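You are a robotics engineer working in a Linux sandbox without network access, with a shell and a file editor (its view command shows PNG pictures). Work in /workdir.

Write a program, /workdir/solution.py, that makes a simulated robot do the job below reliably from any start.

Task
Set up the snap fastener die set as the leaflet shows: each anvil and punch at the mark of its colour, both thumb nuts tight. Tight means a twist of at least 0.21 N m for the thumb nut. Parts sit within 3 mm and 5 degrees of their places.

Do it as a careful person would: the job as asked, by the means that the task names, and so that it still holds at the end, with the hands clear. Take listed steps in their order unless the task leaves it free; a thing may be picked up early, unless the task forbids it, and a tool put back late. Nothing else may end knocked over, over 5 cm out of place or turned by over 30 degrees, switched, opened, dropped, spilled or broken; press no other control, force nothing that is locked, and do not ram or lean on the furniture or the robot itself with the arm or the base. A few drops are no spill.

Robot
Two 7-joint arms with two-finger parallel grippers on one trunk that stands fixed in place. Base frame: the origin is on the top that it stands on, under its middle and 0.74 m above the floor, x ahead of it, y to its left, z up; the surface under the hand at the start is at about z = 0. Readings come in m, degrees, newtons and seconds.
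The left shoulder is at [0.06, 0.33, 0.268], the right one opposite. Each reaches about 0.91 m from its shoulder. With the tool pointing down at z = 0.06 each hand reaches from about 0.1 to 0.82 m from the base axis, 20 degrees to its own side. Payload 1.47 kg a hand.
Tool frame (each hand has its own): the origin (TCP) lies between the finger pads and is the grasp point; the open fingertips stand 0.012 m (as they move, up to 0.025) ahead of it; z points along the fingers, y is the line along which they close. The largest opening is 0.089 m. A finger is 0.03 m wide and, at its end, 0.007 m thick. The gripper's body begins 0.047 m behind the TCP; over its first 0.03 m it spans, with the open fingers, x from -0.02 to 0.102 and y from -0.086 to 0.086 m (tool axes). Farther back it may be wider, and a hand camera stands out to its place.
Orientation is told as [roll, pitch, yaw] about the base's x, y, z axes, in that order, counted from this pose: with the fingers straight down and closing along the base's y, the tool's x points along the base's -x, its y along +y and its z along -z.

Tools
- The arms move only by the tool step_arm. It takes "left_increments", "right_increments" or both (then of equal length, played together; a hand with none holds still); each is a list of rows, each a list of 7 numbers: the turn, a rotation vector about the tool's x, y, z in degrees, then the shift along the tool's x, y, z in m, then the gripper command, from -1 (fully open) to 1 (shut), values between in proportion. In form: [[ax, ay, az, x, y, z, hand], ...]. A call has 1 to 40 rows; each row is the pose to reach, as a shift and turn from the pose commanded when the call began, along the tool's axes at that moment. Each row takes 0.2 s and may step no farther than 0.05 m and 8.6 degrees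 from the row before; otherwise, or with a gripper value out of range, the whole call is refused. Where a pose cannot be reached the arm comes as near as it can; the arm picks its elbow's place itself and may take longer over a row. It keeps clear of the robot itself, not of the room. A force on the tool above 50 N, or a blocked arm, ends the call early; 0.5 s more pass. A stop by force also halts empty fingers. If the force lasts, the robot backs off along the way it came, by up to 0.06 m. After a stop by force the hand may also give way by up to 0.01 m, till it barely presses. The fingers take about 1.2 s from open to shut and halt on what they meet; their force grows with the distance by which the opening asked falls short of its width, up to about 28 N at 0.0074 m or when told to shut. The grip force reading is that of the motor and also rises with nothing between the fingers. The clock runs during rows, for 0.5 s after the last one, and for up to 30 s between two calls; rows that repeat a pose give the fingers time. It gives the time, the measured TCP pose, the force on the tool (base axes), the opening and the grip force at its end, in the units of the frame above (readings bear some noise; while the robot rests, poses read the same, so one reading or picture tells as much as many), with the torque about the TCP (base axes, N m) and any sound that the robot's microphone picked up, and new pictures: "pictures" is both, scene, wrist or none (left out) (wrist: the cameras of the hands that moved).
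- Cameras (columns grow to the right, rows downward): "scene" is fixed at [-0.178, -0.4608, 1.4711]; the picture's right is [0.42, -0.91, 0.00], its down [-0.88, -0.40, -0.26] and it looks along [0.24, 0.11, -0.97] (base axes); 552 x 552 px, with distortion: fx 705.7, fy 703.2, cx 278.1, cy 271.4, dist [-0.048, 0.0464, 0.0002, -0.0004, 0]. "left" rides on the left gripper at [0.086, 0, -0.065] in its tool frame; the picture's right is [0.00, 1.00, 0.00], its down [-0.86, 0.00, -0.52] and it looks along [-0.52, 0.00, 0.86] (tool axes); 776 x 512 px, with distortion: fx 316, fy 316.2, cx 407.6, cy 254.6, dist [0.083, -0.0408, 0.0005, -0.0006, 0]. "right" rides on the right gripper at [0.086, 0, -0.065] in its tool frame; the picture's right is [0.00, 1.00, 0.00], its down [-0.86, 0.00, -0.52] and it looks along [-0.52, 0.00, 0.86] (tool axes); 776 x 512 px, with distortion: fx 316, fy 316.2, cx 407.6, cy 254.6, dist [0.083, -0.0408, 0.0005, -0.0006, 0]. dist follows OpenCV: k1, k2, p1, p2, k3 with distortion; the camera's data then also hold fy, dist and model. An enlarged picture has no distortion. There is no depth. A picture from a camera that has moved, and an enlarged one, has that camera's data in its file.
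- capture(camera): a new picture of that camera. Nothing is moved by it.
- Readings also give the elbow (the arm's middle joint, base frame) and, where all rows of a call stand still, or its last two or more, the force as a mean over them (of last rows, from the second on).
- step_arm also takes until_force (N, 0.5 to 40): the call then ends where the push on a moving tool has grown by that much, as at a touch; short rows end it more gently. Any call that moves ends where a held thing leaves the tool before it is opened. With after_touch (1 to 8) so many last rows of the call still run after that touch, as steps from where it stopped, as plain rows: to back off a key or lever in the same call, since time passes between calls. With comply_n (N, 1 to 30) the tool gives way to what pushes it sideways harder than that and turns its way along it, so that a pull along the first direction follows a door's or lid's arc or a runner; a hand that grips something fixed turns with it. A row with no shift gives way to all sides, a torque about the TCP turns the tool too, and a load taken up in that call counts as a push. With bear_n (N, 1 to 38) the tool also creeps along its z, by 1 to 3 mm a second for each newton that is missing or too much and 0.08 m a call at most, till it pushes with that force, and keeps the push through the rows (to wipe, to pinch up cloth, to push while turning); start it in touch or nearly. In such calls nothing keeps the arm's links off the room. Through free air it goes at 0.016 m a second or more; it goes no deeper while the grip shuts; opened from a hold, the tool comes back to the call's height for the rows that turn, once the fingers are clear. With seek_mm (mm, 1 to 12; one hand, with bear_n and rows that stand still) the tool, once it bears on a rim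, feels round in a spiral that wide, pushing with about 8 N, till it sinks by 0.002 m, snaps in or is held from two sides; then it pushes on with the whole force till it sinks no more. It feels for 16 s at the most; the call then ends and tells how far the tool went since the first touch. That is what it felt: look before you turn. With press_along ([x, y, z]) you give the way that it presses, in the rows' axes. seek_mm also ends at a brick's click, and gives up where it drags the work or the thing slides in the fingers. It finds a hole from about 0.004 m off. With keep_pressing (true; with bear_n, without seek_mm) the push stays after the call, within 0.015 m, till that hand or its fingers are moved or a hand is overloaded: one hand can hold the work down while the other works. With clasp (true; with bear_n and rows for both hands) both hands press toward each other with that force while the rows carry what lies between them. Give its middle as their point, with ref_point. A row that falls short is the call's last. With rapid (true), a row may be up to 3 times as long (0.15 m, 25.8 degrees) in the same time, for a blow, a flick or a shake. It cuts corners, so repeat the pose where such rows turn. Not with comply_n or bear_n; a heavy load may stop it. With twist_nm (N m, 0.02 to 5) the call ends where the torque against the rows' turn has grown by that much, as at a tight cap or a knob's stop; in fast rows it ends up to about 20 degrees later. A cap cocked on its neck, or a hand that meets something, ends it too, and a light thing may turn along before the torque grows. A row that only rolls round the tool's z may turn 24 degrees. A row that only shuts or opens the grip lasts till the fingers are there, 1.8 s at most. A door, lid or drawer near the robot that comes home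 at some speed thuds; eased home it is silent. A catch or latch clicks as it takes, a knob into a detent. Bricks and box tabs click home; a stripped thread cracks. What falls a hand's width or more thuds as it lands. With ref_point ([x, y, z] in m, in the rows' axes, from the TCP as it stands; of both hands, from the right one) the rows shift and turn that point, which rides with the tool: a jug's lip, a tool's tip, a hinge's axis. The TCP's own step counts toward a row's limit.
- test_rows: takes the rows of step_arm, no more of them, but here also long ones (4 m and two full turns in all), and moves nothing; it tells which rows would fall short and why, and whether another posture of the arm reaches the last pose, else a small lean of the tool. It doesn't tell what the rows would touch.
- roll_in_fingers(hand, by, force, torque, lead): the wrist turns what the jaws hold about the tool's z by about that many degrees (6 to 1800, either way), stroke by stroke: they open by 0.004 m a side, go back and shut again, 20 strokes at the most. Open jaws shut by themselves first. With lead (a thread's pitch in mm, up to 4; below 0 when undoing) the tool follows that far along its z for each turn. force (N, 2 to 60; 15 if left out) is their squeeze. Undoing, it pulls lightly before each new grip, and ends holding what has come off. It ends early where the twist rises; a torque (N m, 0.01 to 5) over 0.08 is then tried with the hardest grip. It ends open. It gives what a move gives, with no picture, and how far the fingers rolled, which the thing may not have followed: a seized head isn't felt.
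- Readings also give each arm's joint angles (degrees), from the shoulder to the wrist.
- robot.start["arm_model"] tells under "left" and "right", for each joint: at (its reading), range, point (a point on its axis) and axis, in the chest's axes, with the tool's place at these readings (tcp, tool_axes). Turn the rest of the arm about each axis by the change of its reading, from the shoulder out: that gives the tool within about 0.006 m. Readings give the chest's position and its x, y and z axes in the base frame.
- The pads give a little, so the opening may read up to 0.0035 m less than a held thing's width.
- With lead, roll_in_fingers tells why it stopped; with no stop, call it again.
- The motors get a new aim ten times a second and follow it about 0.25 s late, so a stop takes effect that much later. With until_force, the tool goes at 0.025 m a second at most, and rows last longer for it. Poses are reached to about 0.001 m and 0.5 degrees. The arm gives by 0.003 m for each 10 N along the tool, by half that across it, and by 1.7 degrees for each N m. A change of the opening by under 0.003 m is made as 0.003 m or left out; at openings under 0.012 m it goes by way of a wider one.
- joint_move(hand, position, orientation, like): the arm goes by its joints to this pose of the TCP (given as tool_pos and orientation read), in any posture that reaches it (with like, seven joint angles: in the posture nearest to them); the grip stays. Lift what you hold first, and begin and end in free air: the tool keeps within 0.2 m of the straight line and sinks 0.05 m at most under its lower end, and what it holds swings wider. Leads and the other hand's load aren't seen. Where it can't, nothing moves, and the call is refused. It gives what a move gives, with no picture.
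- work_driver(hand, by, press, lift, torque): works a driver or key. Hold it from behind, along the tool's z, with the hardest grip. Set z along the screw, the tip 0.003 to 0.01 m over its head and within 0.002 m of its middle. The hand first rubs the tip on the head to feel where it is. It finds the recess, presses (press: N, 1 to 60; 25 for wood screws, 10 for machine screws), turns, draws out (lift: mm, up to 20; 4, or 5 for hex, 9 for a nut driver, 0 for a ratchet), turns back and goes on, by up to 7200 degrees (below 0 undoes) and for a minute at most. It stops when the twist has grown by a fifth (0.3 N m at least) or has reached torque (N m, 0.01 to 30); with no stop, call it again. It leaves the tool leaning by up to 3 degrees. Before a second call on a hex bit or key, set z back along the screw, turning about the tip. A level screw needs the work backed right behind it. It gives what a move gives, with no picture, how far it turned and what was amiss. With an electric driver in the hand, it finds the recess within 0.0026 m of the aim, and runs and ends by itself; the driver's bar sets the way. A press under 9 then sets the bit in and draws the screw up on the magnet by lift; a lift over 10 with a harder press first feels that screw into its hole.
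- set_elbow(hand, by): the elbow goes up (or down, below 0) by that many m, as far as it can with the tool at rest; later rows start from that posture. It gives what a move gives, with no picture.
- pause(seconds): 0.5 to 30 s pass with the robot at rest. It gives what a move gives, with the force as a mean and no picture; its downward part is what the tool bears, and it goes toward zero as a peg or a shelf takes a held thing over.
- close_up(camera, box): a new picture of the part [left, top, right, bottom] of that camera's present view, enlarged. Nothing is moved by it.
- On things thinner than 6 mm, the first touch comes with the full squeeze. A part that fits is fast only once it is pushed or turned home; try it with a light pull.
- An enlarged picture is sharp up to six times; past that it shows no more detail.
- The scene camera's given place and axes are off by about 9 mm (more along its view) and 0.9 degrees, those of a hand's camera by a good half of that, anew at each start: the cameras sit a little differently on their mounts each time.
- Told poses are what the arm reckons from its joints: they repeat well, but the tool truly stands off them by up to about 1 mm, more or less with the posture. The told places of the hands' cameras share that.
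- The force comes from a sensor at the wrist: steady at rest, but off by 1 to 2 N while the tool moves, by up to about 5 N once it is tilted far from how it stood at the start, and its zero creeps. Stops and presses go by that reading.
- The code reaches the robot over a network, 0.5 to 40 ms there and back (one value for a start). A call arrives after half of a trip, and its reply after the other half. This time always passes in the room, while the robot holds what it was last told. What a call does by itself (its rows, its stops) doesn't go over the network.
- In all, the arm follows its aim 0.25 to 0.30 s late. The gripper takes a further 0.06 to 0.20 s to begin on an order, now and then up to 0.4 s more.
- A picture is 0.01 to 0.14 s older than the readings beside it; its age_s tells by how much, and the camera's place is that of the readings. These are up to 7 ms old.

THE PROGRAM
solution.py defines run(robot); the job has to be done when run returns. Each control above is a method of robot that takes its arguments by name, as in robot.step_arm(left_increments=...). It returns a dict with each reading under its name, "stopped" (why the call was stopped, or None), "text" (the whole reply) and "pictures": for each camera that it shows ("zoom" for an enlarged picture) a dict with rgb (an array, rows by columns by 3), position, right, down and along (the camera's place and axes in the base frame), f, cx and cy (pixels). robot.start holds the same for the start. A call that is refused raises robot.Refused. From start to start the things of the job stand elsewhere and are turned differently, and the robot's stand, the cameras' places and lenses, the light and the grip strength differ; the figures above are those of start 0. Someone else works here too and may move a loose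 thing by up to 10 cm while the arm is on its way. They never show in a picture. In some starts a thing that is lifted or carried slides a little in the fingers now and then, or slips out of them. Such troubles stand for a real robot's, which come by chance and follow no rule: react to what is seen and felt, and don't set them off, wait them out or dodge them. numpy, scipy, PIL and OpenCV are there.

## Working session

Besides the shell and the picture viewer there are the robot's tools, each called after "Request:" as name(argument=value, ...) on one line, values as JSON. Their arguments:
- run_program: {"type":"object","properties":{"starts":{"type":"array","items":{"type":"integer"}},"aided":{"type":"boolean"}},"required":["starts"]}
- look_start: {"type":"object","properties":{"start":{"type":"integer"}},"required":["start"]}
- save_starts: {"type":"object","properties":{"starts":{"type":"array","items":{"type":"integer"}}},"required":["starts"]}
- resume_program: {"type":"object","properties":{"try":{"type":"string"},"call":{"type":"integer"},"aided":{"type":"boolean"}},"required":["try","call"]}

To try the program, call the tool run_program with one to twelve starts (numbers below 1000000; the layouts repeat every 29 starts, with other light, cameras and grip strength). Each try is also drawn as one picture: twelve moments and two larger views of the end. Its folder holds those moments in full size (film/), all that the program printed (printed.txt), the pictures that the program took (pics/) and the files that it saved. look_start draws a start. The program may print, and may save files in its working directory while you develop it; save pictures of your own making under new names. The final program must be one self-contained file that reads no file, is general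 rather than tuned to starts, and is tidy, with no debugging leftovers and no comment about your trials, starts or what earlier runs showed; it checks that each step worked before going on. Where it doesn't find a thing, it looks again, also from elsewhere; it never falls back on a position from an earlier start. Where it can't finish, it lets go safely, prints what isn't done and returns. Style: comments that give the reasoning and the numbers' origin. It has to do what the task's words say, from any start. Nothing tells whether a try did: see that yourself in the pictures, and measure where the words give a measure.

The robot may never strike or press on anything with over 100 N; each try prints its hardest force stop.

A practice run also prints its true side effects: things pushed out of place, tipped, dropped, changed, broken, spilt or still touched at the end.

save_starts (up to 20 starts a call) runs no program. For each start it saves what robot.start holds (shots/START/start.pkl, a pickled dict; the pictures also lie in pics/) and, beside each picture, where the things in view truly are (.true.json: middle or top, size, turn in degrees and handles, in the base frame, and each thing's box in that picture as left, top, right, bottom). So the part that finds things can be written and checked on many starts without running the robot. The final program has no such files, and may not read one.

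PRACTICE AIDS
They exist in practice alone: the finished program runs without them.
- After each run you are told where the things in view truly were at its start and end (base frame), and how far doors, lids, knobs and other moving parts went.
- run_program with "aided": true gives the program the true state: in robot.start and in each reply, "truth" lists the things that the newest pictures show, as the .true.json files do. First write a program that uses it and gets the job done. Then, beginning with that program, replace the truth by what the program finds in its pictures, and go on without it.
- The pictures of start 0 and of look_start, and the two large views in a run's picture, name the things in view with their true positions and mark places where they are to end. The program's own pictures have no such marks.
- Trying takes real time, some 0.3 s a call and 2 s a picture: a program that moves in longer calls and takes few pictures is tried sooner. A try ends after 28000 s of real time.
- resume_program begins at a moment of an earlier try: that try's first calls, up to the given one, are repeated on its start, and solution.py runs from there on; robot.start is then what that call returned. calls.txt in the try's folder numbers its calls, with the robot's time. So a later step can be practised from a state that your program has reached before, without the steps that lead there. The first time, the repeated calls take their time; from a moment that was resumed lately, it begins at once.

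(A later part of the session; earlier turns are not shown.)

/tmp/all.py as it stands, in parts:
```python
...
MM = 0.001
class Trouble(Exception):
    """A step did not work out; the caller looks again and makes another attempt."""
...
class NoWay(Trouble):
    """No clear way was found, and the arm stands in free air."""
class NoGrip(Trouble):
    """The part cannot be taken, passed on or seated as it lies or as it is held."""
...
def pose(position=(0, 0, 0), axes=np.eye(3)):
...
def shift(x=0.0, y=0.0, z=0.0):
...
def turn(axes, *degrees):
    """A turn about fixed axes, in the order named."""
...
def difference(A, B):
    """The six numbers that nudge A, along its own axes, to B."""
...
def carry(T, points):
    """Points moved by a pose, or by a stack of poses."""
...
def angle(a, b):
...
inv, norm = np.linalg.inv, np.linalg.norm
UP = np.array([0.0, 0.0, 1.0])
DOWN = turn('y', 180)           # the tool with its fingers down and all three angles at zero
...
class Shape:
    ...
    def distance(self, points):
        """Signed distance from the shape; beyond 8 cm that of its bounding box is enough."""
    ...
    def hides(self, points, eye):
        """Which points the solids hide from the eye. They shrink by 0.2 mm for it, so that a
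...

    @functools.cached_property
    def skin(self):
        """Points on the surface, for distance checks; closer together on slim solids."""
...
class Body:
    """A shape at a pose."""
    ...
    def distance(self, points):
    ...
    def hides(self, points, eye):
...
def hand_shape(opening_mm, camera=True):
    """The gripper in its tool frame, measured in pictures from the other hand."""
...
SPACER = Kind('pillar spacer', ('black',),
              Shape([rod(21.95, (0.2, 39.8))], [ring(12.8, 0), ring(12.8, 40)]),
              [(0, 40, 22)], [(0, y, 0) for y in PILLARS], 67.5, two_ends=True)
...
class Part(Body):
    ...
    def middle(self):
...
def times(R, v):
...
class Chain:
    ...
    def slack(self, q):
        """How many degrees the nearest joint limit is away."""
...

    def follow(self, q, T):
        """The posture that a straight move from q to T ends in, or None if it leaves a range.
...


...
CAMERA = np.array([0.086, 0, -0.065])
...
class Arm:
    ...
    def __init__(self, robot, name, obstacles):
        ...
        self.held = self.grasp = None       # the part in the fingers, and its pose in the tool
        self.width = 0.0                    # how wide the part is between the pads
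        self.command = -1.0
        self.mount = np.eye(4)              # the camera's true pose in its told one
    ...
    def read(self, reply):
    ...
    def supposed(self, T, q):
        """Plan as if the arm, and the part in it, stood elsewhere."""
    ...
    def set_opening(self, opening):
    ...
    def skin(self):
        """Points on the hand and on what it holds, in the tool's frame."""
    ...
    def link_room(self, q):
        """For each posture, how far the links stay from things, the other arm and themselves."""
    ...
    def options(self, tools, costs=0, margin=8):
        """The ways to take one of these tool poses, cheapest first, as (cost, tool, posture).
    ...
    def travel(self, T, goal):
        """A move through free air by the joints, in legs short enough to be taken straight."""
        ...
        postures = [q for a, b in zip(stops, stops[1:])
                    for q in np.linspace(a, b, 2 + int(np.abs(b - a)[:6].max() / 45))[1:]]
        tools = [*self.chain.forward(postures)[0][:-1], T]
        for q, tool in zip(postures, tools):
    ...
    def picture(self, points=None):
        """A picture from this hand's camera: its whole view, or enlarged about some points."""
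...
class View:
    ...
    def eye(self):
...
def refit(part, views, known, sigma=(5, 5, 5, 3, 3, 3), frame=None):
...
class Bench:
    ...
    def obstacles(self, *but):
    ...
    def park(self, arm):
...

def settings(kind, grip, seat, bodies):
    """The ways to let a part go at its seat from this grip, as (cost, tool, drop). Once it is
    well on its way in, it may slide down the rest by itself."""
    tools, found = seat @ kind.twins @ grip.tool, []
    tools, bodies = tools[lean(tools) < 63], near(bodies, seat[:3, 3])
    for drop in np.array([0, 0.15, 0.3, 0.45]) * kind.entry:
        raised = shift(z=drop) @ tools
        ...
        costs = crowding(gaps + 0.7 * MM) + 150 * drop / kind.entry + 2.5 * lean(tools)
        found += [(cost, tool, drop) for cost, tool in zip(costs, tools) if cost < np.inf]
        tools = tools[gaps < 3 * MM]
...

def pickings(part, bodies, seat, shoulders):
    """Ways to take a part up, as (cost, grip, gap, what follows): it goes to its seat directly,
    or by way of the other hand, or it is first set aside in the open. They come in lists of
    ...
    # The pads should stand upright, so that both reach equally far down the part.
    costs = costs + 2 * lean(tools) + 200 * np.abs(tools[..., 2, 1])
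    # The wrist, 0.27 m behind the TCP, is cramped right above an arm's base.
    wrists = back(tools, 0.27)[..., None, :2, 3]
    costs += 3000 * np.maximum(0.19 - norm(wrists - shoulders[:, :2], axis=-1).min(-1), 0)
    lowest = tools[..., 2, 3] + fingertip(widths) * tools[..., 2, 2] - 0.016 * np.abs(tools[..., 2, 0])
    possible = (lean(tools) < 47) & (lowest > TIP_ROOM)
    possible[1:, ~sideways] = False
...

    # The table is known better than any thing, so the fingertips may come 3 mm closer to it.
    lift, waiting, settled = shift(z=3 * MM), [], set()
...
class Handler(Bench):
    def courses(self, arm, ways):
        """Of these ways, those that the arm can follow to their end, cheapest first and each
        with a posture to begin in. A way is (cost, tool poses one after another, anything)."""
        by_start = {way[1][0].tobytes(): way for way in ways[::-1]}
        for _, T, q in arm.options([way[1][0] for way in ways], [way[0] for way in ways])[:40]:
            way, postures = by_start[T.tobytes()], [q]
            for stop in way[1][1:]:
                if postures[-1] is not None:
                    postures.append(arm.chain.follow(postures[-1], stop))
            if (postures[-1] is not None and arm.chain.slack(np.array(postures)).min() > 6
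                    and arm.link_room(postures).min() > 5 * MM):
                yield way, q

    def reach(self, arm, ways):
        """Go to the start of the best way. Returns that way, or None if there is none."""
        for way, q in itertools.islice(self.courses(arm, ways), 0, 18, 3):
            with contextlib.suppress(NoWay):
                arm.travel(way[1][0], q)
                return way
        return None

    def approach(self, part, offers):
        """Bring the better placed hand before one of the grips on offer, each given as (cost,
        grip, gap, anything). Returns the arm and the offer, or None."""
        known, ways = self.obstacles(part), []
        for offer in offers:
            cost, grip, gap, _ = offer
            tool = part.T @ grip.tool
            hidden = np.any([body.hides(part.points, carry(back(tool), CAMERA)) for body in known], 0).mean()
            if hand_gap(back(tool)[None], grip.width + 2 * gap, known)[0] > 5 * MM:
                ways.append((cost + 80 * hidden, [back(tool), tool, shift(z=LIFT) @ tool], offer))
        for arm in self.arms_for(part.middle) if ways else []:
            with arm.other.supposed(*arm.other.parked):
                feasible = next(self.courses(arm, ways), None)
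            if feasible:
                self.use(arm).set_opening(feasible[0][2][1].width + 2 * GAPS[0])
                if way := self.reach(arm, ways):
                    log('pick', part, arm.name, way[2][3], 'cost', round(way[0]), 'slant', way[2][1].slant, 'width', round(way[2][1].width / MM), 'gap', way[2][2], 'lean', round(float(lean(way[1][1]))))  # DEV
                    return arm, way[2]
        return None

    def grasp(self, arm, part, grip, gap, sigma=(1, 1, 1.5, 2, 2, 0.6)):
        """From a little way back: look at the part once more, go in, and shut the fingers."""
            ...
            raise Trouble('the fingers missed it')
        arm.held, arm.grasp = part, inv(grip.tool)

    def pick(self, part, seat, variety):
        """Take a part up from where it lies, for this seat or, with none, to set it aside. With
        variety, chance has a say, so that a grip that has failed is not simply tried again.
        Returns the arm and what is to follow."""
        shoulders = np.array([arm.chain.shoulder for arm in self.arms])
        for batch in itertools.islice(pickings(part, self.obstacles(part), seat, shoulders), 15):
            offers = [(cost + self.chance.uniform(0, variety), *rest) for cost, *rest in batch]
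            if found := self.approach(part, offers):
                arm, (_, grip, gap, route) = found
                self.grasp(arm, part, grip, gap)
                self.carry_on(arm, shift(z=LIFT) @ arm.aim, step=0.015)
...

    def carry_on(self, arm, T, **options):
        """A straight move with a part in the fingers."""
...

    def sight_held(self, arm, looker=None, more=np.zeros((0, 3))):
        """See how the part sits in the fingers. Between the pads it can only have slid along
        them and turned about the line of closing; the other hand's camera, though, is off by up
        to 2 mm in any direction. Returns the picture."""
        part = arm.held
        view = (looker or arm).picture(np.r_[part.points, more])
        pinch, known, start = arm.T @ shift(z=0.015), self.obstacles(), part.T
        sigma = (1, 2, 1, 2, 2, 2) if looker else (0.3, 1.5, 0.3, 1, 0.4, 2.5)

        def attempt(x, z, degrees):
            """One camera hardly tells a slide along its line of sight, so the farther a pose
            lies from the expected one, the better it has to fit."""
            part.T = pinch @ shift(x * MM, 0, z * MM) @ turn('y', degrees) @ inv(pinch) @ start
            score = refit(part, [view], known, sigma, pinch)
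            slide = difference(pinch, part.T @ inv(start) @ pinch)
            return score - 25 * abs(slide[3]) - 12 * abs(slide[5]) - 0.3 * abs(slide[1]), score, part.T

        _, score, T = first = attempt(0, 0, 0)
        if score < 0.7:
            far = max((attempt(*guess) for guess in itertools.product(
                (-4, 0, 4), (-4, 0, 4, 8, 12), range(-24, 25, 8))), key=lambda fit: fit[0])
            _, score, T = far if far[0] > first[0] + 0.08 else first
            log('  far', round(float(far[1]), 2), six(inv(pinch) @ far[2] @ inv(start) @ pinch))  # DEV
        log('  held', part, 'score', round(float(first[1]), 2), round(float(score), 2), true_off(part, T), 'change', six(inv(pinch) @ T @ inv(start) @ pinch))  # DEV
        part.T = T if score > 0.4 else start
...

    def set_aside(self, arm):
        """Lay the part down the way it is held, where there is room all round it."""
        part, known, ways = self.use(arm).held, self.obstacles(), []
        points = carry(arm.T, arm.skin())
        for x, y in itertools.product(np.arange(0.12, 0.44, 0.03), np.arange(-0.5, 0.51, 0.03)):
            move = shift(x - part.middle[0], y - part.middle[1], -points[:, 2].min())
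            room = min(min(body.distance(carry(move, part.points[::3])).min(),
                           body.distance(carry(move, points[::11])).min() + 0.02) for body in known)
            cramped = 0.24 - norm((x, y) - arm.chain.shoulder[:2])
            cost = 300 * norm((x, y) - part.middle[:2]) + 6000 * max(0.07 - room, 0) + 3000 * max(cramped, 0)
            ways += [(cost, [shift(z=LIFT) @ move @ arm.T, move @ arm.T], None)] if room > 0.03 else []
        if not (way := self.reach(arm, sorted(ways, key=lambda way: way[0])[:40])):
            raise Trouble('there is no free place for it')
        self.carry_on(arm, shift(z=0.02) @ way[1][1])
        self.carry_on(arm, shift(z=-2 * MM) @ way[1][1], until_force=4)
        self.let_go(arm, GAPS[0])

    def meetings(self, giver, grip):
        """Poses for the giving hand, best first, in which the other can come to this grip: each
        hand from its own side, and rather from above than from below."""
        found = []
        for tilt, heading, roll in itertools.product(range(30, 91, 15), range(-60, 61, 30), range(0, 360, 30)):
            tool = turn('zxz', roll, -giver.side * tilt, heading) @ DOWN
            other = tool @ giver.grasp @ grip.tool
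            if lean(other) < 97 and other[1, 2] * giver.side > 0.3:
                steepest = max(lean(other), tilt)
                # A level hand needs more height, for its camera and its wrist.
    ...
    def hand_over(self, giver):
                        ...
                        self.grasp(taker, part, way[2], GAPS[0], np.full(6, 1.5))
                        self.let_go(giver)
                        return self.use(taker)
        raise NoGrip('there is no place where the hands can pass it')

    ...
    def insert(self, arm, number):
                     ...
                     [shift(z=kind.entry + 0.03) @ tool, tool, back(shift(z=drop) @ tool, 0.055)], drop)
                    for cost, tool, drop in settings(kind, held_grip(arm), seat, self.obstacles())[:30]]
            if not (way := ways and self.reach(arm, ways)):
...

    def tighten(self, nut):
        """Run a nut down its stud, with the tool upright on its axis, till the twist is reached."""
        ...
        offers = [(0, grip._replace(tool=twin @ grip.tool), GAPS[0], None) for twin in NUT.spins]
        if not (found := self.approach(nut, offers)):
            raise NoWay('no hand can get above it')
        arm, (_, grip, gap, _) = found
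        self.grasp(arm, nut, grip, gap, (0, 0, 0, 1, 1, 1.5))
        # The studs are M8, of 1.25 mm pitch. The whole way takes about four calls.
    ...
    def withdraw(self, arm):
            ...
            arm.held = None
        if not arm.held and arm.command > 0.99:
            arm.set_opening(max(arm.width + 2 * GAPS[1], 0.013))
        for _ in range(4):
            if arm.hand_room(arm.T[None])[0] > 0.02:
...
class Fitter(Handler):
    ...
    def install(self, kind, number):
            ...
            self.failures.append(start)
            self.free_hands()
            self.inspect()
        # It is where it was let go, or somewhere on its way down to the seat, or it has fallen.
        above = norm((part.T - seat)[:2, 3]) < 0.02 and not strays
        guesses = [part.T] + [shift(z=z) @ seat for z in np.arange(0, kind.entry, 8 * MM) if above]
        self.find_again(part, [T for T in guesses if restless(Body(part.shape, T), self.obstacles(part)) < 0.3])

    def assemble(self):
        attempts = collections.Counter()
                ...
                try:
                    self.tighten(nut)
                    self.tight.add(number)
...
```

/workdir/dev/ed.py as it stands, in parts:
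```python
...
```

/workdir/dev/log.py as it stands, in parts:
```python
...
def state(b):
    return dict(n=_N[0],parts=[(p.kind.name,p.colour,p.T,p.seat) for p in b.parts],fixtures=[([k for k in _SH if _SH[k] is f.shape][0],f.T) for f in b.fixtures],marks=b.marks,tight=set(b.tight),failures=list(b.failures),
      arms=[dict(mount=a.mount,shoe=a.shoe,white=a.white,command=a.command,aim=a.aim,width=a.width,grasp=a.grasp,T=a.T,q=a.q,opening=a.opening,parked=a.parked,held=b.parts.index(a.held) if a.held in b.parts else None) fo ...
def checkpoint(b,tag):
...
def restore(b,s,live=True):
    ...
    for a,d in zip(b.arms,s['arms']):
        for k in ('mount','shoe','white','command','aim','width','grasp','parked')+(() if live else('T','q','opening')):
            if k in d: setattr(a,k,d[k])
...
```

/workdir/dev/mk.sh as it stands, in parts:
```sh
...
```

```bash
cd /workdir/dev; cat > e3.py <<'E'
from ed import *
sub('c','''    def follow(self, q, T):''','''    def strain(self, tools):
        """A rough cost of reaching tool poses, infinite out of reach. The wrist lies 0.247 m
        behind the TCP and 0.076 m off its axis. With the elbow folded up it is 0.16 m from the
        shoulder, and with the arm straight 0.635 m."""
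        x, y, z = np.moveaxis(times(tools[..., :3, :3].swapaxes(-1, -2), self.shoulder - tools[..., :3, 3]), -1, 0)
        span = np.hypot(np.hypot(x, y) - 0.076, z + 0.247)
        spare = np.minimum(span - 0.16, 0.635 - span)
        return np.where(spare > 0, 2000 * np.maximum(0.04 - spare, 0), np.inf)

    def follow(self, q, T):''')
sub('d','''                    for q in np.linspace(a, b, 2 + int(np.abs(b - a)[:6].max() / 45))[1:]]''','''                    for q in np.linspace(a, b, 2 + int(np.abs(b - a)[:6].max() / 45))[1:]
                    if self.chain.slack(q) > 2]''')
sub('d','''        self.width = 0.0                    # how wide the part is between the pads
''','''        self.rest = None                    # a pose in which that part would rest on the table
        self.width = 0.0                    # how wide the part is between the pads
''')
sub('i','''def settings(kind, grip, seat, bodies):
    """The ways to let a part go at its seat from this grip, as (cost, tool, drop). Once it is
    well on its way in, it may slide down the rest by itself."""
    tools, found = seat @ kind.twins @ grip.tool, []
    tools, bodies = tools[lean(tools) < 63], near(bodies, seat[:3, 3])
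''','''def settings(arm, kind, grip, seat, bodies):
    """The ways for an arm to let a part go at its seat from this grip, as (cost, tool, drop).
    Once it is well on its way in, it may slide down the rest by itself."""
    tools, found = seat @ kind.twins @ grip.tool, []
    tools, bodies = tools[(lean(tools) < 63) & (arm.chain.strain(tools) < np.inf)], near(bodies, seat[:3, 3])
''')
sub('i','''        found += [(cost, tool, drop) for cost, tool in zip(costs, tools) if cost < np.inf]''','''        found += [(cost, tool, drop) for cost, tool in zip(costs + arm.chain.strain(tools), tools) if cost < np.inf]''')
sub('i','''def pickings(part, bodies, seat, shoulders):
    """Ways to take a part up,''','''def pickings(arm, part, seat, bodies):
    """Ways for an arm to take a part up,''')
sub('i','''    costs = costs + 2 * lean(tools) + 200 * np.abs(tools[..., 2, 1])
    # The wrist, 0.27 m behind the TCP, is cramped right above an arm's base.
    wrists = back(tools, 0.27)[..., None, :2, 3]
    costs += 3000 * np.maximum(0.19 - norm(wrists - shoulders[:, :2], axis=-1).min(-1), 0)
''','''    costs = costs + 2 * lean(tools) + 200 * np.abs(tools[..., 2, 1])
    costs += np.maximum(arm.chain.strain(tools), arm.chain.strain(back(tools)))
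''')
sub('i',"possible = (lean(tools) < 47) & (lowest > TIP_ROOM)","possible = (lean(tools) < 47) & (lowest > TIP_ROOM) & (costs < np.inf)")
between('i',"    @functools.cache\n    def onward(number, route):","    # The table is known better",'''    def seating(hand, grip):
        return min((cost for cost, _, _ in settings(hand, kind, grip, seat, bodies)), default=np.inf)

    @functools.cache
    def onward(number, route):
        grip = choice[number]
        if route == 'direct':
            return seating(arm, grip) - 2.5 * grip.slant
        if route == 'handover':
            return min((taker.cost + seating(arm.other, taker) for taker in takeovers(kind, grip)[:1]), default=np.inf)
        return 0

''')
between('j',"    def courses(self, arm, ways):","    def grasp(self, arm",'''    def courses(self, arm, ways):
        """Of these ways, those that the arm can follow to their end, cheapest first, as (whole
        cost, way, posture to begin in). A way is (cost, tool poses one after another, anything)."""
        by_start = {way[1][0].tobytes(): way for way in ways[::-1]}
        for cost, T, q in arm.options([way[1][0] for way in ways], [way[0] for way in ways])[:40]:
            way, postures = by_start[T.tobytes()], [q]
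            for stop in way[1][1:]:
                if postures[-1] is not None:
                    postures.append(arm.chain.follow(postures[-1], stop))
            if (postures[-1] is not None and arm.chain.slack(np.array(postures)).min() > 5
                    and arm.link_room(postures).min() > 5 * MM):
                yield cost, way, q

    def reach(self, arm, ways):
        """Go to the start of the best way. Returns that way, or None if there is none."""
        for _, way, q in itertools.islice(self.courses(arm, ways), 0, 18, 3):
            with contextlib.suppress(NoWay):
                arm.travel(way[1][0], q)
                return way
        return None

    def approach(self, part, offers, variety):
        """Bring the better placed hand before a grip. offers(arm) gives lists of (cost, grip,
        gap, anything). With variety, chance has a say, so that what has failed is not simply
        tried again. Returns the arm and the offer."""
        known, plans = self.obstacles(part), []
        for arm in self.arms:
            for batch in itertools.islice(offers(arm), 15):
                ways = []
                for offer in batch:
                    cost, grip, gap, _ = offer
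                    tool = part.T @ grip.tool
                    hidden = np.any([body.hides(part.points, carry(back(tool), CAMERA)) for body in known], 0)
                    if hand_gap(back(tool)[None], grip.width + 2 * gap, known)[0] > 5 * MM:
                        ways.append((cost + 80 * hidden.mean() + self.chance.uniform(0, variety),
                                     [back(tool), tool, shift(z=LIFT) @ tool], offer))
                with arm.other.supposed(*arm.other.parked):
                    course = next(self.courses(arm, ways), None)
                if course:
                    plans.append((course[0] + self.chance.uniform(0, variety), arm, course[1][2][1].width, ways))
                    break
        for _, arm, width, ways in sorted(plans, key=lambda plan: plan[0]):
            self.use(arm).set_opening(width + 2 * GAPS[0])
            if way := self.reach(arm, ways):
                log('pick', part, arm.name, way[2][3], 'cost', round(way[0]), 'slant', way[2][1].slant, 'width', round(way[2][1].width / MM), 'gap', way[2][2], 'lean', round(float(lean(way[1][1]))), [(round(p[0]), p[1].name) for p in plans])  # DEV
                return arm, way[2]
        raise NoGrip('there is no way to grip it')

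''')
sub('j',"        arm.held, arm.grasp = part, inv(grip.tool)\n","        arm.held, arm.grasp, arm.rest = part, inv(grip.tool), part.T\n")
between('j',"    def pick(self, part, seat, variety):","    def carry_on(",'''    def pick(self, part, seat, variety):
        """Take a part up from where it lies, for this seat or, with none, to set it aside.
        Returns the arm and what is to follow."""
        arm, (_, grip, gap, route) = self.approach(
            part, lambda arm: pickings(arm, part, seat, self.obstacles(part)), variety)
        self.grasp(arm, part, grip, gap)
        self.carry_on(arm, shift(z=LIFT) @ arm.aim, step=0.015)
        return arm, route

''')
between('j',"    def sight_held(self","        log('  held'",'''    def sight_held(self, arm, looker=None, more=np.zeros((0, 3))):
        """See how the part sits in the fingers. Between the pads it can only have slid along
        them, mostly downward, and turned about the line of closing; the other hand's camera,
        though, is off by up to 2 mm in any direction. Returns the picture."""
        part = arm.held
        view = (looker or arm).picture(np.r_[part.points, more])
        known, start = self.obstacles(), part.T
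        pinch = arm.T @ shift(z=0.015) @ turn('y', np.degrees(np.arctan2(-arm.T[2, 0], -arm.T[2, 2])))

        def attempt(x, z, degrees, sigma):
            """One camera hardly tells a slide along its line of sight, so the farther a pose
            lies from the expected one, the better it has to fit."""
            part.T = pinch @ shift(x * MM, 0, z * MM) @ turn('y', degrees) @ inv(pinch) @ start
            score = refit(part, [view], known, (1, 2, 1, 2, 2, 2) if looker else sigma, pinch)
            slide = difference(pinch, part.T @ inv(start) @ pinch)
            return score - 25 * abs(slide[3]) - 12 * abs(slide[5]) - 0.3 * abs(slide[1]), score, part.T

        rating, score, T = first = attempt(0, 0, 0, (0.3, 1, 0.3, 0.3, 0.4, 0.6))
        if rating < 0.68:
            far = max((attempt(*guess, (0.3, 3, 0.3, 1, 0.4, 2.5)) for guess in itertools.product(
                (-4, 0, 4), (-4, 0, 4, 8, 12), range(-24, 25, 8))), key=lambda fit: fit[0])
            _, score, T = far if far[0] > rating + 0.08 else first
            log('  far', round(float(far[1]), 2), six(inv(pinch) @ far[2] @ inv(start) @ pinch))  # DEV
''')
between('j',"    def set_aside(self, arm):","    def meetings(",'''    def set_aside(self, arm):
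        """Lay the part down as it was taken up, where there is room all round it and where,
        if it may be, both hands can get at it."""
        part, known = self.use(arm).held, self.obstacles()
        tool = shift(*-carry(arm.rest, part.kind.middle)) @ arm.rest @ inv(arm.grasp)
        tool = shift(z=-carry(tool, arm.skin())[:, 2].min()) @ tool
        places = np.array([shift(x, self.shoe.T[1, 3] + y) for x in np.arange(0.12, 0.44, 0.03)
                           for y in np.arange(-0.48, 0.49, 0.03)])
        tools = np.concatenate([places @ turn('z', yaw) @ tool for yaw in range(0, 360, 45)])
        own, hand = carry(arm.grasp, part.shape.skin), arm.hand().skin
        room = np.min([np.minimum(body.distance(carry(tools, own[::len(own) // 40])).min(1),
                                  body.distance(carry(tools, hand[::37])).min(1) + 0.02) for body in known], 0)
        costs = 6000 * np.maximum(0.07 - room, 0) + arm.chain.strain(tools) + np.where(room > 0.03, 0, np.inf)
        costs += np.minimum(arm.other.chain.strain(tools), 100) + 200 * norm(tools[:, :3, 3] - arm.T[:3, 3], axis=1)
        ways = [(costs[i], [shift(z=LIFT) @ tools[i], tools[i]], None) for i in np.argsort(costs)[:80:2]
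                if costs[i] < np.inf]
        if not (way := self.reach(arm, ways)):
            raise Trouble('there is no free place for it')
        self.put_down(arm, way[1][1])

    def put_down(self, arm, tool):
        self.carry_on(arm, shift(z=0.02) @ tool, until_force=15 * (tool[2, 3] < 0) or None)
        self.carry_on(arm, shift(z=-2 * MM) @ tool, until_force=4)
        self.let_go(arm, GAPS[0])

''')
sub('j','''        self.put_down(arm, way[1][1])

    def put_down(self, arm, tool):
        self.carry_on(arm, shift(z=0.02) @ tool, until_force=15 * (tool[2, 3] < 0) or None)
        self.carry_on(arm, shift(z=-2 * MM) @ tool, until_force=4)
''','''        self.carry_on(arm, shift(z=0.025) @ way[1][1])
        self.carry_on(arm, shift(z=-2 * MM) @ way[1][1], until_force=4)
''')
sub('j',"""                        self.let_go(giver)
""","""                        self.let_go(giver)
                        taker.rest = np.eye(4)
""")
sub('j',"settings(kind, held_grip(arm), seat, self.obstacles())[:30]","settings(arm, kind, held_grip(arm), seat, self.obstacles())[:30]")
sub('j',"    def tighten(self, nut):","    def tighten(self, nut, variety):")
sub('j',"""        if not (found := self.approach(nut, offers)):
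            raise NoWay('no hand can get above it')
        arm, (_, grip, gap, _) = found
""","""        arm, (_, grip, gap, _) = self.approach(nut, lambda arm: [offers], variety)
""")
sub('k',"self.tighten(nut)","self.tighten(nut, 100 * (attempts[kind, number] - 1))")
sub('k',"""            self.free_hands()
        for arm in self.arms:
            with contextlib.suppress(Trouble):
                self.park(arm)
""","""            self.free_hands()
        for arm in self.arms:
            with contextlib.suppress(Trouble):
                if arm.held:        # with no free place to be reached, it is set down where it is
                    arm.slide(shift(z=-arm.T[2, 3]) @ arm.aim, until_force=4)
                    self.let_go(arm)
                self.park(arm)
""")
sub('log.py',"grasp=a.grasp,","grasp=a.grasp,rest=a.rest,")
sub('log.py',"'width','grasp','parked')","'width','grasp','rest','parked')")
sub('off.py',"'width','grasp',","'width','grasp','rest',")
E
python3 e3.py; cat > t35.py <<'E'
from off import *
import sys
def plan(b,p,seat):
    known=b.obstacles(p); out=[]
    for arm in b.arms:
        t=time.time()
        for k,batch in enumerate(itertools.islice(pickings(arm,p,seat,known),15)):
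            ways=[(c,[back(p.T@g.tool),p.T@g.tool,shift(z=LIFT)@p.T@g.tool],(c,g,gap,r)) for c,g,gap,r in batch if hand_gap(back(p.T@g.tool)[None],g.width+2*gap,known)[0]>5*MM]
            with arm.other.supposed(*arm.other.parked): co=next(b.courses(arm,ways),None)
            if co: c,g,gap,r=co[1][2]; out.append((arm.name,k,round(co[0]),round(c),g.slant,round(g.width*1e3),round(float(lean(p.T@g.tool))),r,round(time.time()-t,1))); break
        else: out.append((arm.name,None,round(time.time()-t,1)))
    return out
if __name__=='__main__':
  b=bench(sys.argv[1],int(sys.argv[2]))
  for p in b.parts:
    if p.seat is None: print(p,p.middle,round(float(angle(p.T[:3,2],UP))),plan(b,p,b.shoe.T@p.kind.seats[0]))
E
ls ../runs/016_start0/ck* ../runs/016_start1/ck*| xargs -n1 basename | tr '\n' ' '; python3 t35.py 016_start0 $(ls ../runs/016_start0 | grep -oP '(?<=ck)\d+' | sort -n | head -1)
```

```text
ck128.pkl ck152.pkl ck177.pkl ck202.pkl ck225.pkl ck238.pkl ck265.pkl ck288.pkl ck299.pkl ck302.pkl ck127.pkl ck157.pkl ck201.pkl ck224.pkl ck240.pkl ck263.pkl ck285.pkl ck302.pkl ck330.pkl ck352.pkl ck359.pkl ck363.pkl ck367.pkl ck371.pkl ck375.pkl ck379.pkl ck383.pkl yellow finger guard [0.38 0.14 0.06] 0 [('left', 0, 73, 15, 0, 5, 0, 'direct', 0.4), ('right', 0, 246, 141, 10, 5, 10, 'direct', 2.0)]
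white guide plate [ 0.4  -0.55  0.01] 0 [('left', None, 0.1), ('right', 0, 179, 110, 10, 36, 10, 'direct', 0.5)]
white cloth fence [ 0.38 -0.02  0.01] 0 [('left', 0, 159, 52, 0, 16, 0, 'direct', 0.5), ('right', 0, 195, 98, 0, 16, 0, 'direct', 0.7)]
orange urethane spring [ 0.27 -0.62  0.01] 0 [('left', None, 0.4), ('right', 0, 129, 76, 10, 25, 10, 'direct', 1.2)]
yellow thumb nut [ 0.14 -0.54  0.01] 0 [('left', None, 0.7), ('right', 0, 178, 103, 20, 30, 20, 'direct', 0.6)]
black pillar spacer [ 0.08 -0.5   0.02] 0 [('left', None, 10.3), ('right', 0, 239, 126, 20, 22, 20, 'direct', 1.2)]
yellow thumb nut [ 0.26 -0.48  0.01] 0 [('left', 0, 604, 279, 40, 30, 40, 'direct', 0.5), ('right', 0, 169, 103, 20, 30, 20, 'direct', 1.6)]
orange urethane spring [ 0.26 -0.42  0.01] 0 [('left', 0, 420, 166, 20, 25, 20, 'direct', 0.7), ('right', 0, 203, 117, 20, 25, 20, 'direct', 0.7)]
black pillar spacer [ 0.38 -0.34  0.02] 0 [('left', 0, 304, 118, 20, 22, 20, 'direct', 3.3), ('right', 0, 182, 118, 20, 22, 20, 'direct', 9.4)]
orange urethane spring [ 0.4  -0.3   0.01] 0 [('left', 0, 260, 64, 10, 25, 10, 'direct', 0.8), ('right', 0, 149, 76, 10, 25, 10, 'direct', 1.9)]
red punch [ 0.31 -0.07  0.01] 180 [('left', 0, 620, 530, 140, 25, 40, 'handover', 58.7), ('right', 0, 428, 317, 180, 25, 0, 'handover', 4.6)]
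blue anvil [ 0.12 -0.02  0.02] 0 [('left', 0, 360, 111, 0, 22, 0, 'direct', 3.2), ('right', 0, 335, 202, 20, 22, 20, 'direct', 6.8)]
red anvil [0.21 0.06 0.03] 0 [('left', 0, 147, 61, 0, 22, 0, 'direct', 1.5), ('right', 0, 307, 198, 10, 22, 10, 'direct', 5.2)]
green punch [0.29 0.06 0.06] 0 [('left', 0, 65, 15, 0, 25, 0, 'direct', 1.2), ('right', 0, 163, 60, 10, 25, 10, 'direct', 4.4)]
green anvil [0.12 0.12 0.02] 0 [('left', 0, 257, 146, 10, 22, 10, 'direct', 6.0), ('right', 0, 317, 181, 10, 22, 10, 'direct', 10.6)]
```

```bash
cd /workdir/dev; cat > t31.py <<'E'
from off import *
V=load3('016_start1')
show(grid([pic(V,83),pic(V,84)],2))
E
python3 t31.py
```

```text
(no output)
```

View /workdir/view/v.png

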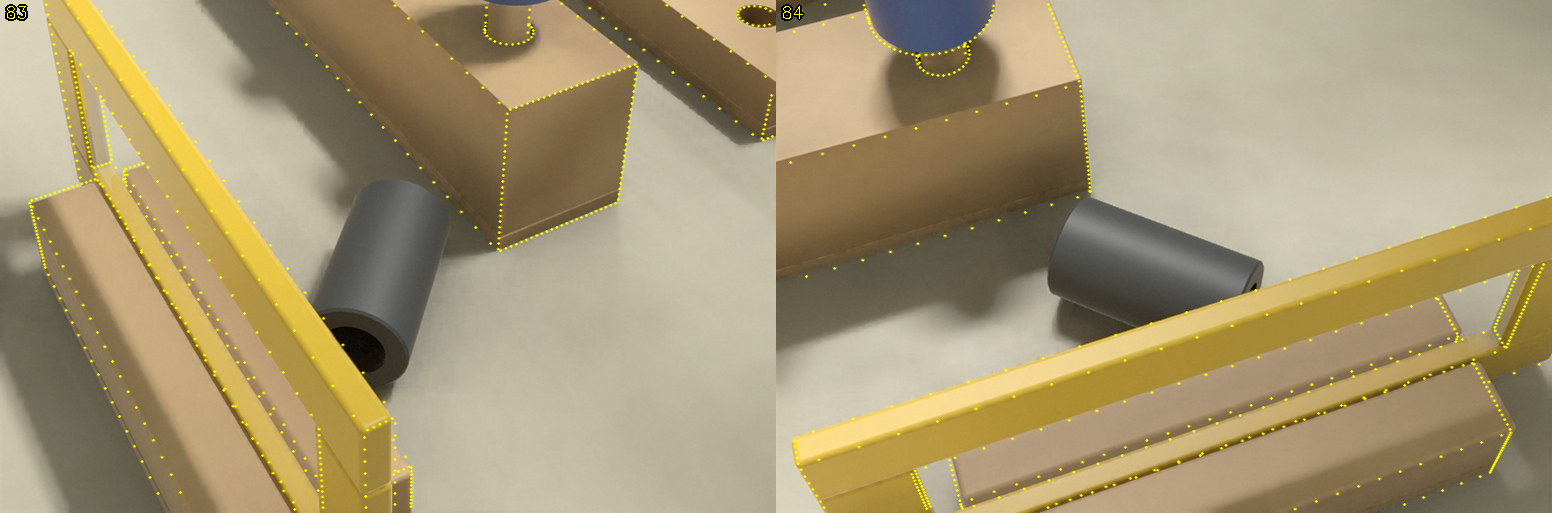

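```bash
cd /workdir/dev; cat > e4.py <<'E'
from ed import *
s=open('/workdir/src/i_grip.py').read()
s+='''

def shoves(part, bodies):
    """Ways to push a part that no grip fits out into the open with the shut fingers, as (cost,
    tool at the start, tool at the end)."""
    points, hand, bodies = part.points + 2 * MM * UP, hand_shape(0), near(bodies, part.middle, 0.35)
    leans = [np.eye(4), *(turn(axis, degrees) for axis in 'xy' for degrees in (-20, 20))]
    for heading in range(0, 360, 15):
        moves = np.arange(0, 0.13, 3 * MM)[:, None] * turn('z', heading)[:3, 0]
        room = np.min([body.distance(points + moves[:, None]).min(1) for body in bodies], 0)
        room[np.minimum.accumulate(room) < min(room[0], 0) - 2 * MM] = -1      # it may graze a wall
        costs = 5000 * np.maximum(0.04 - room, 0) + 500 * norm(moves, axis=1)
        far = 7 + np.argmin(costs[7:])                                          # 2 cm at the least
        for tilt, yaw in itertools.product(leans, range(0, 360, 90)) if room[far] > -1 else []:
            tool = shift(*part.middle[:2]) @ turn('z', heading) @ tilt @ turn('z', yaw) @ DOWN
            tool = shift(z=points[:, 2].min() - carry(tool, hand.skin)[:, 2].min()) @ tool
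            behind = np.argmax(Body(hand, tool).distance(points + moves[:, None]).min(1) > 3 * MM)
            path = np.array([pose(move - moves[behind]) @ tool for move in moves[:far + 2]])
            extra = crowding(hand_gap(np.r_[[back(path[0])], path[::3]], 0, bodies)).max()
            if behind and extra < np.inf:
                yield costs[far] + extra + 2 * lean(tool), path[0], path[-1]
'''
open('/workdir/src/i_grip.py','w').write(s)
between('j',"    def pick(self, part, seat, variety):","    def carry_on(",'''    def pick(self, part, seat, variety):
        """Take a part up from where it lies, for this seat or, with none, to set it aside.
        Returns the arm and what is to follow."""
        try:
            arm, (_, grip, gap, route) = self.approach(
                part, lambda arm: pickings(arm, part, seat, self.obstacles(part)), variety)
        except NoGrip:
            if variety:                     # a second look at it has not helped either
                self.shove(part, variety)
            raise
        self.grasp(arm, part, grip, gap)
        self.carry_on(arm, shift(z=LIFT) @ arm.aim, step=0.015)
        return arm, route

    def shove(self, part, variety):
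        """Push a part out of a narrow place, gently enough to stop at anything fixed."""
        ways = [(cost + self.chance.uniform(0, variety / 3), [back(start), start, end, back(end)], None)
                for cost, start, end in shoves(part, self.obstacles(part))]
        for arm in self.arms_for(part.middle) if ways else []:
            self.use(arm).set_opening(0)
            if way := self.reach(arm, sorted(ways, key=lambda way: way[0])[:40]):
                _, start, end, _ = way[1]
                log('shove', part, arm.name, 'cost', round(way[0]), start[:3, 3], end[:3, 3], lean(start))  # DEV
                if not arm.slide(start, until_force=TOUCH):
                    arm.slide(end, until_force=TOUCH)
                    part.T = shift(*(arm.T - start)[:2, 3]) @ part.T
                arm.slide(back(arm.aim), step=0.02)
                return

''')
sub('j',"""        if not arm.held and arm.command > 0.99:
            arm.set_opening(max(arm.width + 2 * GAPS[1], 0.013))
""","""        if not arm.held and arm.command > 0.99 and arm.opening > MM:
            arm.set_opening(max(arm.opening + 2 * GAPS[1], 0.013))
""")
E
python3 e4.py; cat > t36.py <<'E'
from off import *
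b=bench('016_start1',359); p=[p for p in b.parts if p.kind is SPACER and p.seat is None][0]
t=time.time(); S=sorted(shoves(p,b.obstacles(p)),key=lambda s:s[0]); print(time.time()-t,len(S),p.middle)
for c,a,e in S[:12]: print(round(c),a[:3,3]*1e3,e[:3,3]*1e3,lean(a))
E
python3 t36.py; grep -l allt.json *.py; python3 -c "
import json; d=json.load(open('/workdir/dev/allt.json')); print(type(d)); k=list(d)[0]; print(k, str(d[k])[:600])"
```

```text
1.8036959171295166 13 [0.39 0.19 0.01]
105 [385.59 149.47  26.51] [385.59 257.47  26.51] 0.0
105 [385.59 149.47  26.51] [385.59 257.47  26.51] 0.0
145 [385.59 149.47  27.27] [385.59 257.47  27.27] 19.999999999999993
145 [385.59 152.47  27.27] [385.59 260.47  27.27] 19.999999999999993
145 [385.59 152.47  27.27] [385.59 260.47  27.27] 19.999999999999993
172 [385.59 212.47  26.51] [385.59 113.47  26.51] 0.0
172 [385.59 212.47  26.51] [385.59 113.47  26.51] 0.0
212 [385.59 218.47  27.27] [385.59 119.47  27.27] 19.999999999999993
212 [385.59 212.47  27.27] [385.59 113.47  27.27] 19.999999999999993
258 [378.61 214.55  26.51] [384.82 191.37  26.51] 0.0
258 [378.61 214.55  26.51] [384.82 191.37  26.51] 0.0
298 [378.61 214.55  27.27] [384.82 191.37  27.27] 19.999999999999975
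run_see.py
t1.py
t10.py
t12.py
t7.pyTraceback (most recent call last):
  File "<string>", line 2, in <module>
    import json; d=json.load(open('/workdir/dev/allt.json')); print(type(d)); k=list(d)[0]; print(k, str(d[k])[:600])
                             ~~~~^^^^^^^^^^^^^^^^^^^^^^^^^^
FileNotFoundError: [Errno 2] No such file or directory: '/workdir/dev/allt.json'
```

```bash
cd /workdir; for r in 9 0 1; do tail -1 runs/016_start$r/log.txt | cut -c1-60; done; find . -name allt.json; sed -i 's/^    ck=CK$/    ck=CK if robot.start["t"]>1 else None/' dev/run_work.py; dev/mk.sh run_work 016_start1/ck359.pkl; nproc
```

```text
[1128s c620 #134] END []
[ 411s c302 #81] END [('pillar spacer', 0), ('guide plate', 
[ 596s c385 #97] END [('pillar spacer', 0), ('guide plate', 
./allt.json
2
```

Request:
resume_program(try="016_start1", call=359, aided=true)

```text
start 1: the program ran to its end; ended at 1405 s after 333 calls; force stops 0; side effects: none; picture: runs/017_start1/film.png
truly, at the start (base frame, m): anvil middle [0.225, 0.101, 0.013], turned -117.0 degrees; punch middle [0.335, -0.008, 0.011], turned -60.0 degrees; urethane spring middle [0.189, -0.289, 0.01], turned 118.0 degrees; anvil middle [0.276, 0.019, 0.013], turned 110.0 degrees; punch middle [0.335, 0.16, 0.038], turned -90.0 degrees; anvil middle [0.115, 0.126, 0.013], turned -60.0 degrees; punch middle [0.335, 0.11, 0.038], turned -90.0 degrees; urethane spring middle [0.263, -0.523, 0.01], turned -135.0 degrees; cloth fence middle [0.112, -0.08, 0.008], turned 137.0 degrees; guide plate middle [0.338, -0.432, 0.01], turned 88.0 degrees; pillar spacer middle [0.415, -0.354, 0.02], turned -83.0 degrees; finger guard middle [0.425, 0.19, 0.035], turned -90.0 degrees; thumb nut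 middle [0.146, -0.608, 0.009], turned -100.0 degrees; thumb nut middle [0.415, -0.565, 0.009], turned -37.0 degrees; leaflet middle [0.557, -0.059, 0.133], turned -88.0 degrees
truly, at the end (base frame, m): anvil middle [0.295, -0.115, 0.021], turned -149.0 degrees; punch middle [0.295, -0.114, 0.078], turned -16.0 degrees; urethane spring middle [0.295, -0.205, 0.084], turned 117.0 degrees; anvil middle [0.295, -0.16, 0.021], turned -142.0 degrees; punch middle [0.294, -0.16, 0.078], turned -135.0 degrees; urethane spring middle [0.295, -0.16, 0.084], turned -49.0 degrees; anvil middle [0.295, -0.205, 0.021], turned -132.0 degrees; punch middle [0.295, -0.205, 0.078], turned -120.0 degrees; urethane spring middle [0.296, -0.115, 0.084], turned -90.0 degrees; cloth fence middle [0.331, -0.16, 0.028], turned -90.0 degrees; guide plate middle [0.295, -0.16, 0.07], turned 90.0 degrees; pillar spacer middle [0.295, -0.26, 0.04], turned -106.0 degrees; pillar spacer middle [0.295, -0.06, 0.04], turned -38.0 degrees; finger guard middle [0.251, -0.16, 0.06], turned -90.0 degrees; thumb nut middle [0.295, -0.06, 0.083], turned -3.0 degrees; thumb nut middle [0.295, -0.26, 0.083], turned 30.0 degrees
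The black pillar spacer: there is no way to grip it.
due []
```

Request:
run_program(starts=[0,2,3,4], aided=true)

```text
start 0: the program ran to its end; ended at 1811 s after 853 calls; force stops 0; side effects: none; picture: runs/018_start0/film.png
truly, at the start (base frame, m): anvil middle [0.205, 0.06, 0.019], turned -90.0 degrees; punch middle [0.308, -0.072, 0.034], turned 10.0 degrees; urethane spring middle [0.401, -0.296, 0.01], turned 118.0 degrees; anvil middle [0.117, -0.024, 0.013], turned -116.0 degrees; punch middle [0.322, 0.072, 0.01], turned -178.0 degrees; urethane spring middle [0.266, -0.62, 0.01], turned -147.0 degrees; anvil middle [0.115, 0.118, 0.013], turned 78.0 degrees; punch middle [0.285, 0.06, 0.038], turned -90.0 degrees; urethane spring middle [0.263, -0.418, 0.01], turned 123.0 degrees; cloth fence middle [0.377, -0.017, 0.008], turned -91.0 degrees; guide plate middle [0.402, -0.546, 0.01], turned -121.0 degrees; pillar spacer middle [0.377, -0.342, 0.02], turned 172.0 degrees; pillar spacer middle [0.082, -0.502, 0.02], turned -11.0 degrees; finger guard middle [0.375, 0.14, 0.035], turned -90.0 degrees; thumb nut middle [0.262, -0.479, 0.009], turned -33.0 degrees; thumb nut middle [0.141, -0.536, 0.009], turned 103.0 degrees
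truly, at the end (base frame, m): anvil middle [0.245, -0.165, 0.021], turned -120.0 degrees; punch middle [0.36, -0.061, 0.034], turned -81.0 degrees; urethane spring middle [0.246, -0.255, 0.084], turned 179.0 degrees; anvil middle [0.245, -0.21, 0.021], turned -69.0 degrees; punch middle [0.246, -0.21, 0.078], turned 36.0 degrees; urethane spring middle [0.246, -0.164, 0.084], turned -58.0 degrees; anvil middle [0.245, -0.255, 0.021], turned -169.0 degrees; punch middle [0.245, -0.255, 0.078], turned -135.0 degrees; urethane spring middle [0.245, -0.21, 0.084], turned 167.0 degrees; cloth fence middle [0.281, -0.21, 0.028], turned 90.0 degrees; guide plate middle [0.245, -0.209, 0.07], turned 90.0 degrees; pillar spacer middle [0.245, -0.31, 0.04], turned -128.0 degrees; pillar spacer middle [0.245, -0.11, 0.04], turned 48.0 degrees; finger guard middle [0.375, 0.14, 0.035], turned -90.0 degrees; thumb nut middle [0.245, -0.31, 0.083], turned 36.0 degrees; thumb nut middle [0.245, -0.11, 0.083], turned -144.0 degrees
The red punch: the fingers missed it.
The red punch: the other hand cannot get at it.
The red punch: the fingers missed it.
The red punch: the fingers missed it.
The red punch: the other hand cannot get at it.
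The red punch: the other hand cannot get at it.
The red punch: it has slipped out.
The red punch: the fingers missed it.
due [('punch', 2), ('finger guard', 0)]

start 2: the program ran to its end; ended at 449 s after 271 calls; force stops 0; side effects: none; picture: runs/018_start2/film.png
truly, at the start (base frame, m): anvil middle [0.304, 0.276, 0.013], turned 102.0 degrees; punch middle [0.339, 0.217, 0.01], turned 71.0 degrees; urethane spring middle [0.389, 0.028, 0.01], turned -7.0 degrees; anvil middle [0.14, 0.2, 0.013], turned -105.0 degrees; punch middle [0.335, 0.36, 0.038], turned -90.0 degrees; urethane spring middle [0.448, -0.181, 0.01], turned -140.0 degrees; anvil middle [0.079, 0.216, 0.013], turned -79.0 degrees; punch middle [0.36, 0.281, 0.034], turned -34.0 degrees; urethane spring middle [0.405, -0.034, 0.01], turned 175.0 degrees; cloth fence middle [0.147, 0.049, 0.008], turned 124.0 degrees; guide plate middle [0.378, -0.437, 0.01], turned 165.0 degrees; pillar spacer middle [0.407, 0.115, 0.02], turned -161.0 degrees; pillar spacer middle [0.124, -0.057, 0.02], turned 150.0 degrees; finger guard middle [0.425, 0.39, 0.035], turned -90.0 degrees; thumb nut middle [0.265, -0.277, 0.009], turned 17.0 degrees; thumb nut middle [0.356, -0.265, 0.009], turned 134.0 degrees
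truly, at the end (base frame, m): anvil middle [0.304, 0.276, 0.013], turned 102.0 degrees; punch middle [0.339, 0.217, 0.01], turned 71.0 degrees; urethane spring middle [0.389, 0.028, 0.01], turned -7.0 degrees; anvil middle [0.14, 0.2, 0.013], turned -105.0 degrees; punch middle [0.335, 0.36, 0.038], turned -90.0 degrees; urethane spring middle [0.448, -0.181, 0.01], turned -140.0 degrees; anvil middle [0.079, 0.216, 0.013], turned -79.0 degrees; punch middle [0.36, 0.281, 0.034], turned -34.0 degrees; urethane spring middle [0.405, -0.034, 0.01], turned 175.0 degrees; cloth fence middle [0.147, 0.049, 0.008], turned 124.0 degrees; guide plate middle [0.378, -0.437, 0.01], turned 165.0 degrees; pillar spacer middle [0.407, 0.115, 0.02], turned -161.0 degrees; pillar spacer middle [0.124, -0.057, 0.02], turned 150.0 degrees; finger guard middle [0.425, 0.39, 0.035], turned -90.0 degrees; thumb nut middle [0.265, -0.277, 0.009], turned 17.0 degrees; thumb nut middle [0.356, -0.265, 0.009], turned 134.0 degrees
due [('anvil', 0), ('anvil', 1), ('anvil', 2), ('cloth fence', 0), ('pillar spacer', 0), ('pillar spacer', 1), ('guide plate', 0), ('thumb nut', 0), ('thumb nut', 1), ('urethane spring', 0), ('urethane spring', 1), ('urethane spring', 2), ('punch', 0), ('punch', 1), ('punch', 2), ('finger guard', 0)]

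start 3: the program ran to its end; ended at 1464 s after 742 calls; force stops 0; side effects: none; picture: runs/018_start3/film.png
truly, at the start (base frame, m): anvil middle [0.188, 0.207, 0.013], turned 55.0 degrees; punch middle [0.418, 0.124, 0.01], turned -77.0 degrees; urethane spring middle [0.217, -0.279, 0.01], turned 111.0 degrees; anvil middle [0.284, 0.143, 0.013], turned 47.0 degrees; punch middle [0.377, 0.302, 0.01], turned 15.0 degrees; urethane spring middle [0.497, -0.199, 0.01], turned -163.0 degrees; anvil middle [0.162, 0.202, 0.013], turned 86.0 degrees; punch middle [0.335, 0.21, 0.038], turned -90.0 degrees; urethane spring middle [0.414, -0.516, 0.01], turned 34.0 degrees; cloth fence middle [0.417, 0.017, 0.008], turned 33.0 degrees; guide plate middle [0.342, -0.359, 0.01], turned -55.0 degrees; pillar spacer middle [0.529, -0.27, 0.02], turned -75.0 degrees; pillar spacer middle [0.181, -0.114, 0.02], turned 135.0 degrees; finger guard middle [0.425, 0.29, 0.035], turned -90.0 degrees; thumb nut middle [0.155, -0.441, 0.009], turned 163.0 degrees; thumb nut middle [0.175, -0.384, 0.009], turned 53.0 degrees
truly, at the end (base frame, m): anvil middle [0.295, -0.015, 0.021], turned -11.0 degrees; punch middle [0.295, -0.014, 0.078], turned -36.0 degrees; urethane spring middle [0.296, -0.105, 0.084], turned 65.0 degrees; anvil middle [0.295, -0.06, 0.021], turned 45.0 degrees; punch middle [0.295, -0.06, 0.078], turned 102.0 degrees; urethane spring middle [0.295, -0.06, 0.084], turned -134.0 degrees; anvil middle [0.295, -0.105, 0.021], turned -101.0 degrees; punch middle [0.295, -0.104, 0.078], turned -104.0 degrees; urethane spring middle [0.294, -0.014, 0.084], turned 121.0 degrees; cloth fence middle [0.331, -0.06, 0.028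], turned -90.0 degrees; guide plate middle [0.295, -0.059, 0.07], turned -90.0 degrees; pillar spacer middle [0.295, 0.04, 0.04], turned -45.0 degrees; pillar spacer middle [0.295, -0.16, 0.04], turned 150.0 degrees; finger guard middle [0.251, -0.061, 0.06], turned -90.0 degrees; thumb nut middle [0.295, 0.04, 0.083], turned -178.0 degrees; thumb nut middle [0.295, -0.16, 0.083], turned 47.0 degrees
The green anvil: it cannot be seated from this grip.
The green anvil: it is not where it was.
The green anvil: the green anvil has slipped out.
The blue punch: it has slipped out.
due []

start 4: the program ran to its end; ended at 387 s after 225 calls; force stops 0; side effects: none; picture: runs/018_start4/film.png
truly, at the start (base frame, m): anvil middle [0.153, 0.173, 0.013], turned 81.0 degrees; punch middle [0.29, 0.213, 0.01], turned 151.0 degrees; urethane spring middle [0.192, -0.182, 0.01], turned -161.0 degrees; anvil middle [0.264, 0.218, 0.011], turned -43.0 degrees; punch middle [0.335, 0.36, 0.038], turned -90.0 degrees; urethane spring middle [0.313, -0.173, 0.01], turned -63.0 degrees; anvil middle [0.157, 0.233, 0.013], turned -11.0 degrees; punch middle [0.335, 0.31, 0.038], turned -90.0 degrees; urethane spring middle [0.215, -0.096, 0.01], turned 177.0 degrees; cloth fence middle [0.209, 0.46, 0.008], turned -143.0 degrees; guide plate middle [0.409, -0.111, 0.01], turned -107.0 degrees; pillar spacer middle [0.269, -0.381, 0.02], turned 151.0 degrees; finger guard middle [0.425, 0.39, 0.035], turned -90.0 degrees; thumb nut middle [0.253, -0.306, 0.009], turned -13.0 degrees; leaflet middle [0.602, 0.042, 0.133], turned -92.0 degrees; binding reel middle [0.665, 0.55, 0.013], turned -90.0 degrees
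truly, at the end (base frame, m): anvil middle [0.295, 0.085, 0.021], turned 51.0 degrees; punch middle [0.291, 0.213, 0.01], turned 151.0 degrees; urethane spring middle [0.192, -0.182, 0.01], turned -161.0 degrees; anvil middle [0.275, 0.22, 0.011], turned -34.0 degrees; punch middle [0.335, 0.36, 0.038], turned -90.0 degrees; urethane spring middle [0.313, -0.173, 0.01], turned -63.0 degrees; anvil middle [0.295, -0.005, 0.021], turned 21.0 degrees; punch middle [0.335, 0.31, 0.038], turned -90.0 degrees; urethane spring middle [0.215, -0.096, 0.01], turned 177.0 degrees; cloth fence middle [0.209, 0.46, 0.008], turned -143.0 degrees; guide plate middle [0.409, -0.111, 0.01], turned -107.0 degrees; pillar spacer middle [0.142, -0.092, 0.02], turned -120.0 degrees; pillar spacer middle [0.269, -0.381, 0.02], turned 151.0 degrees; finger guard middle [0.425, 0.39, 0.035], turned -90.0 degrees; thumb nut middle [0.143, -0.249, 0.009], turned 33.0 degrees; thumb nut middle [0.253, -0.306, 0.009], turned -13.0 degrees
The blue anvil: there is no way to grip it.
The blue anvil: there is no way to grip it.
The blue anvil: there is no way to grip it.
The blue anvil: there is no way to grip it.
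The blue anvil: there is no way to grip it.
The blue anvil: there is no way to grip it.
The blue anvil: there is no way to grip it.
The blue anvil: there is no way to grip it.
due [('anvil', 1), ('cloth fence', 0), ('pillar spacer', 0), ('pillar spacer', 1), ('guide plate', 0), ('thumb nut', 0), ('thumb nut', 1), ('urethane spring', 0), ('urethane spring', 1), ('urethane spring', 2), ('punch', 0), ('punch', 1), ('punch', 2), ('finger guard', 0)]
```

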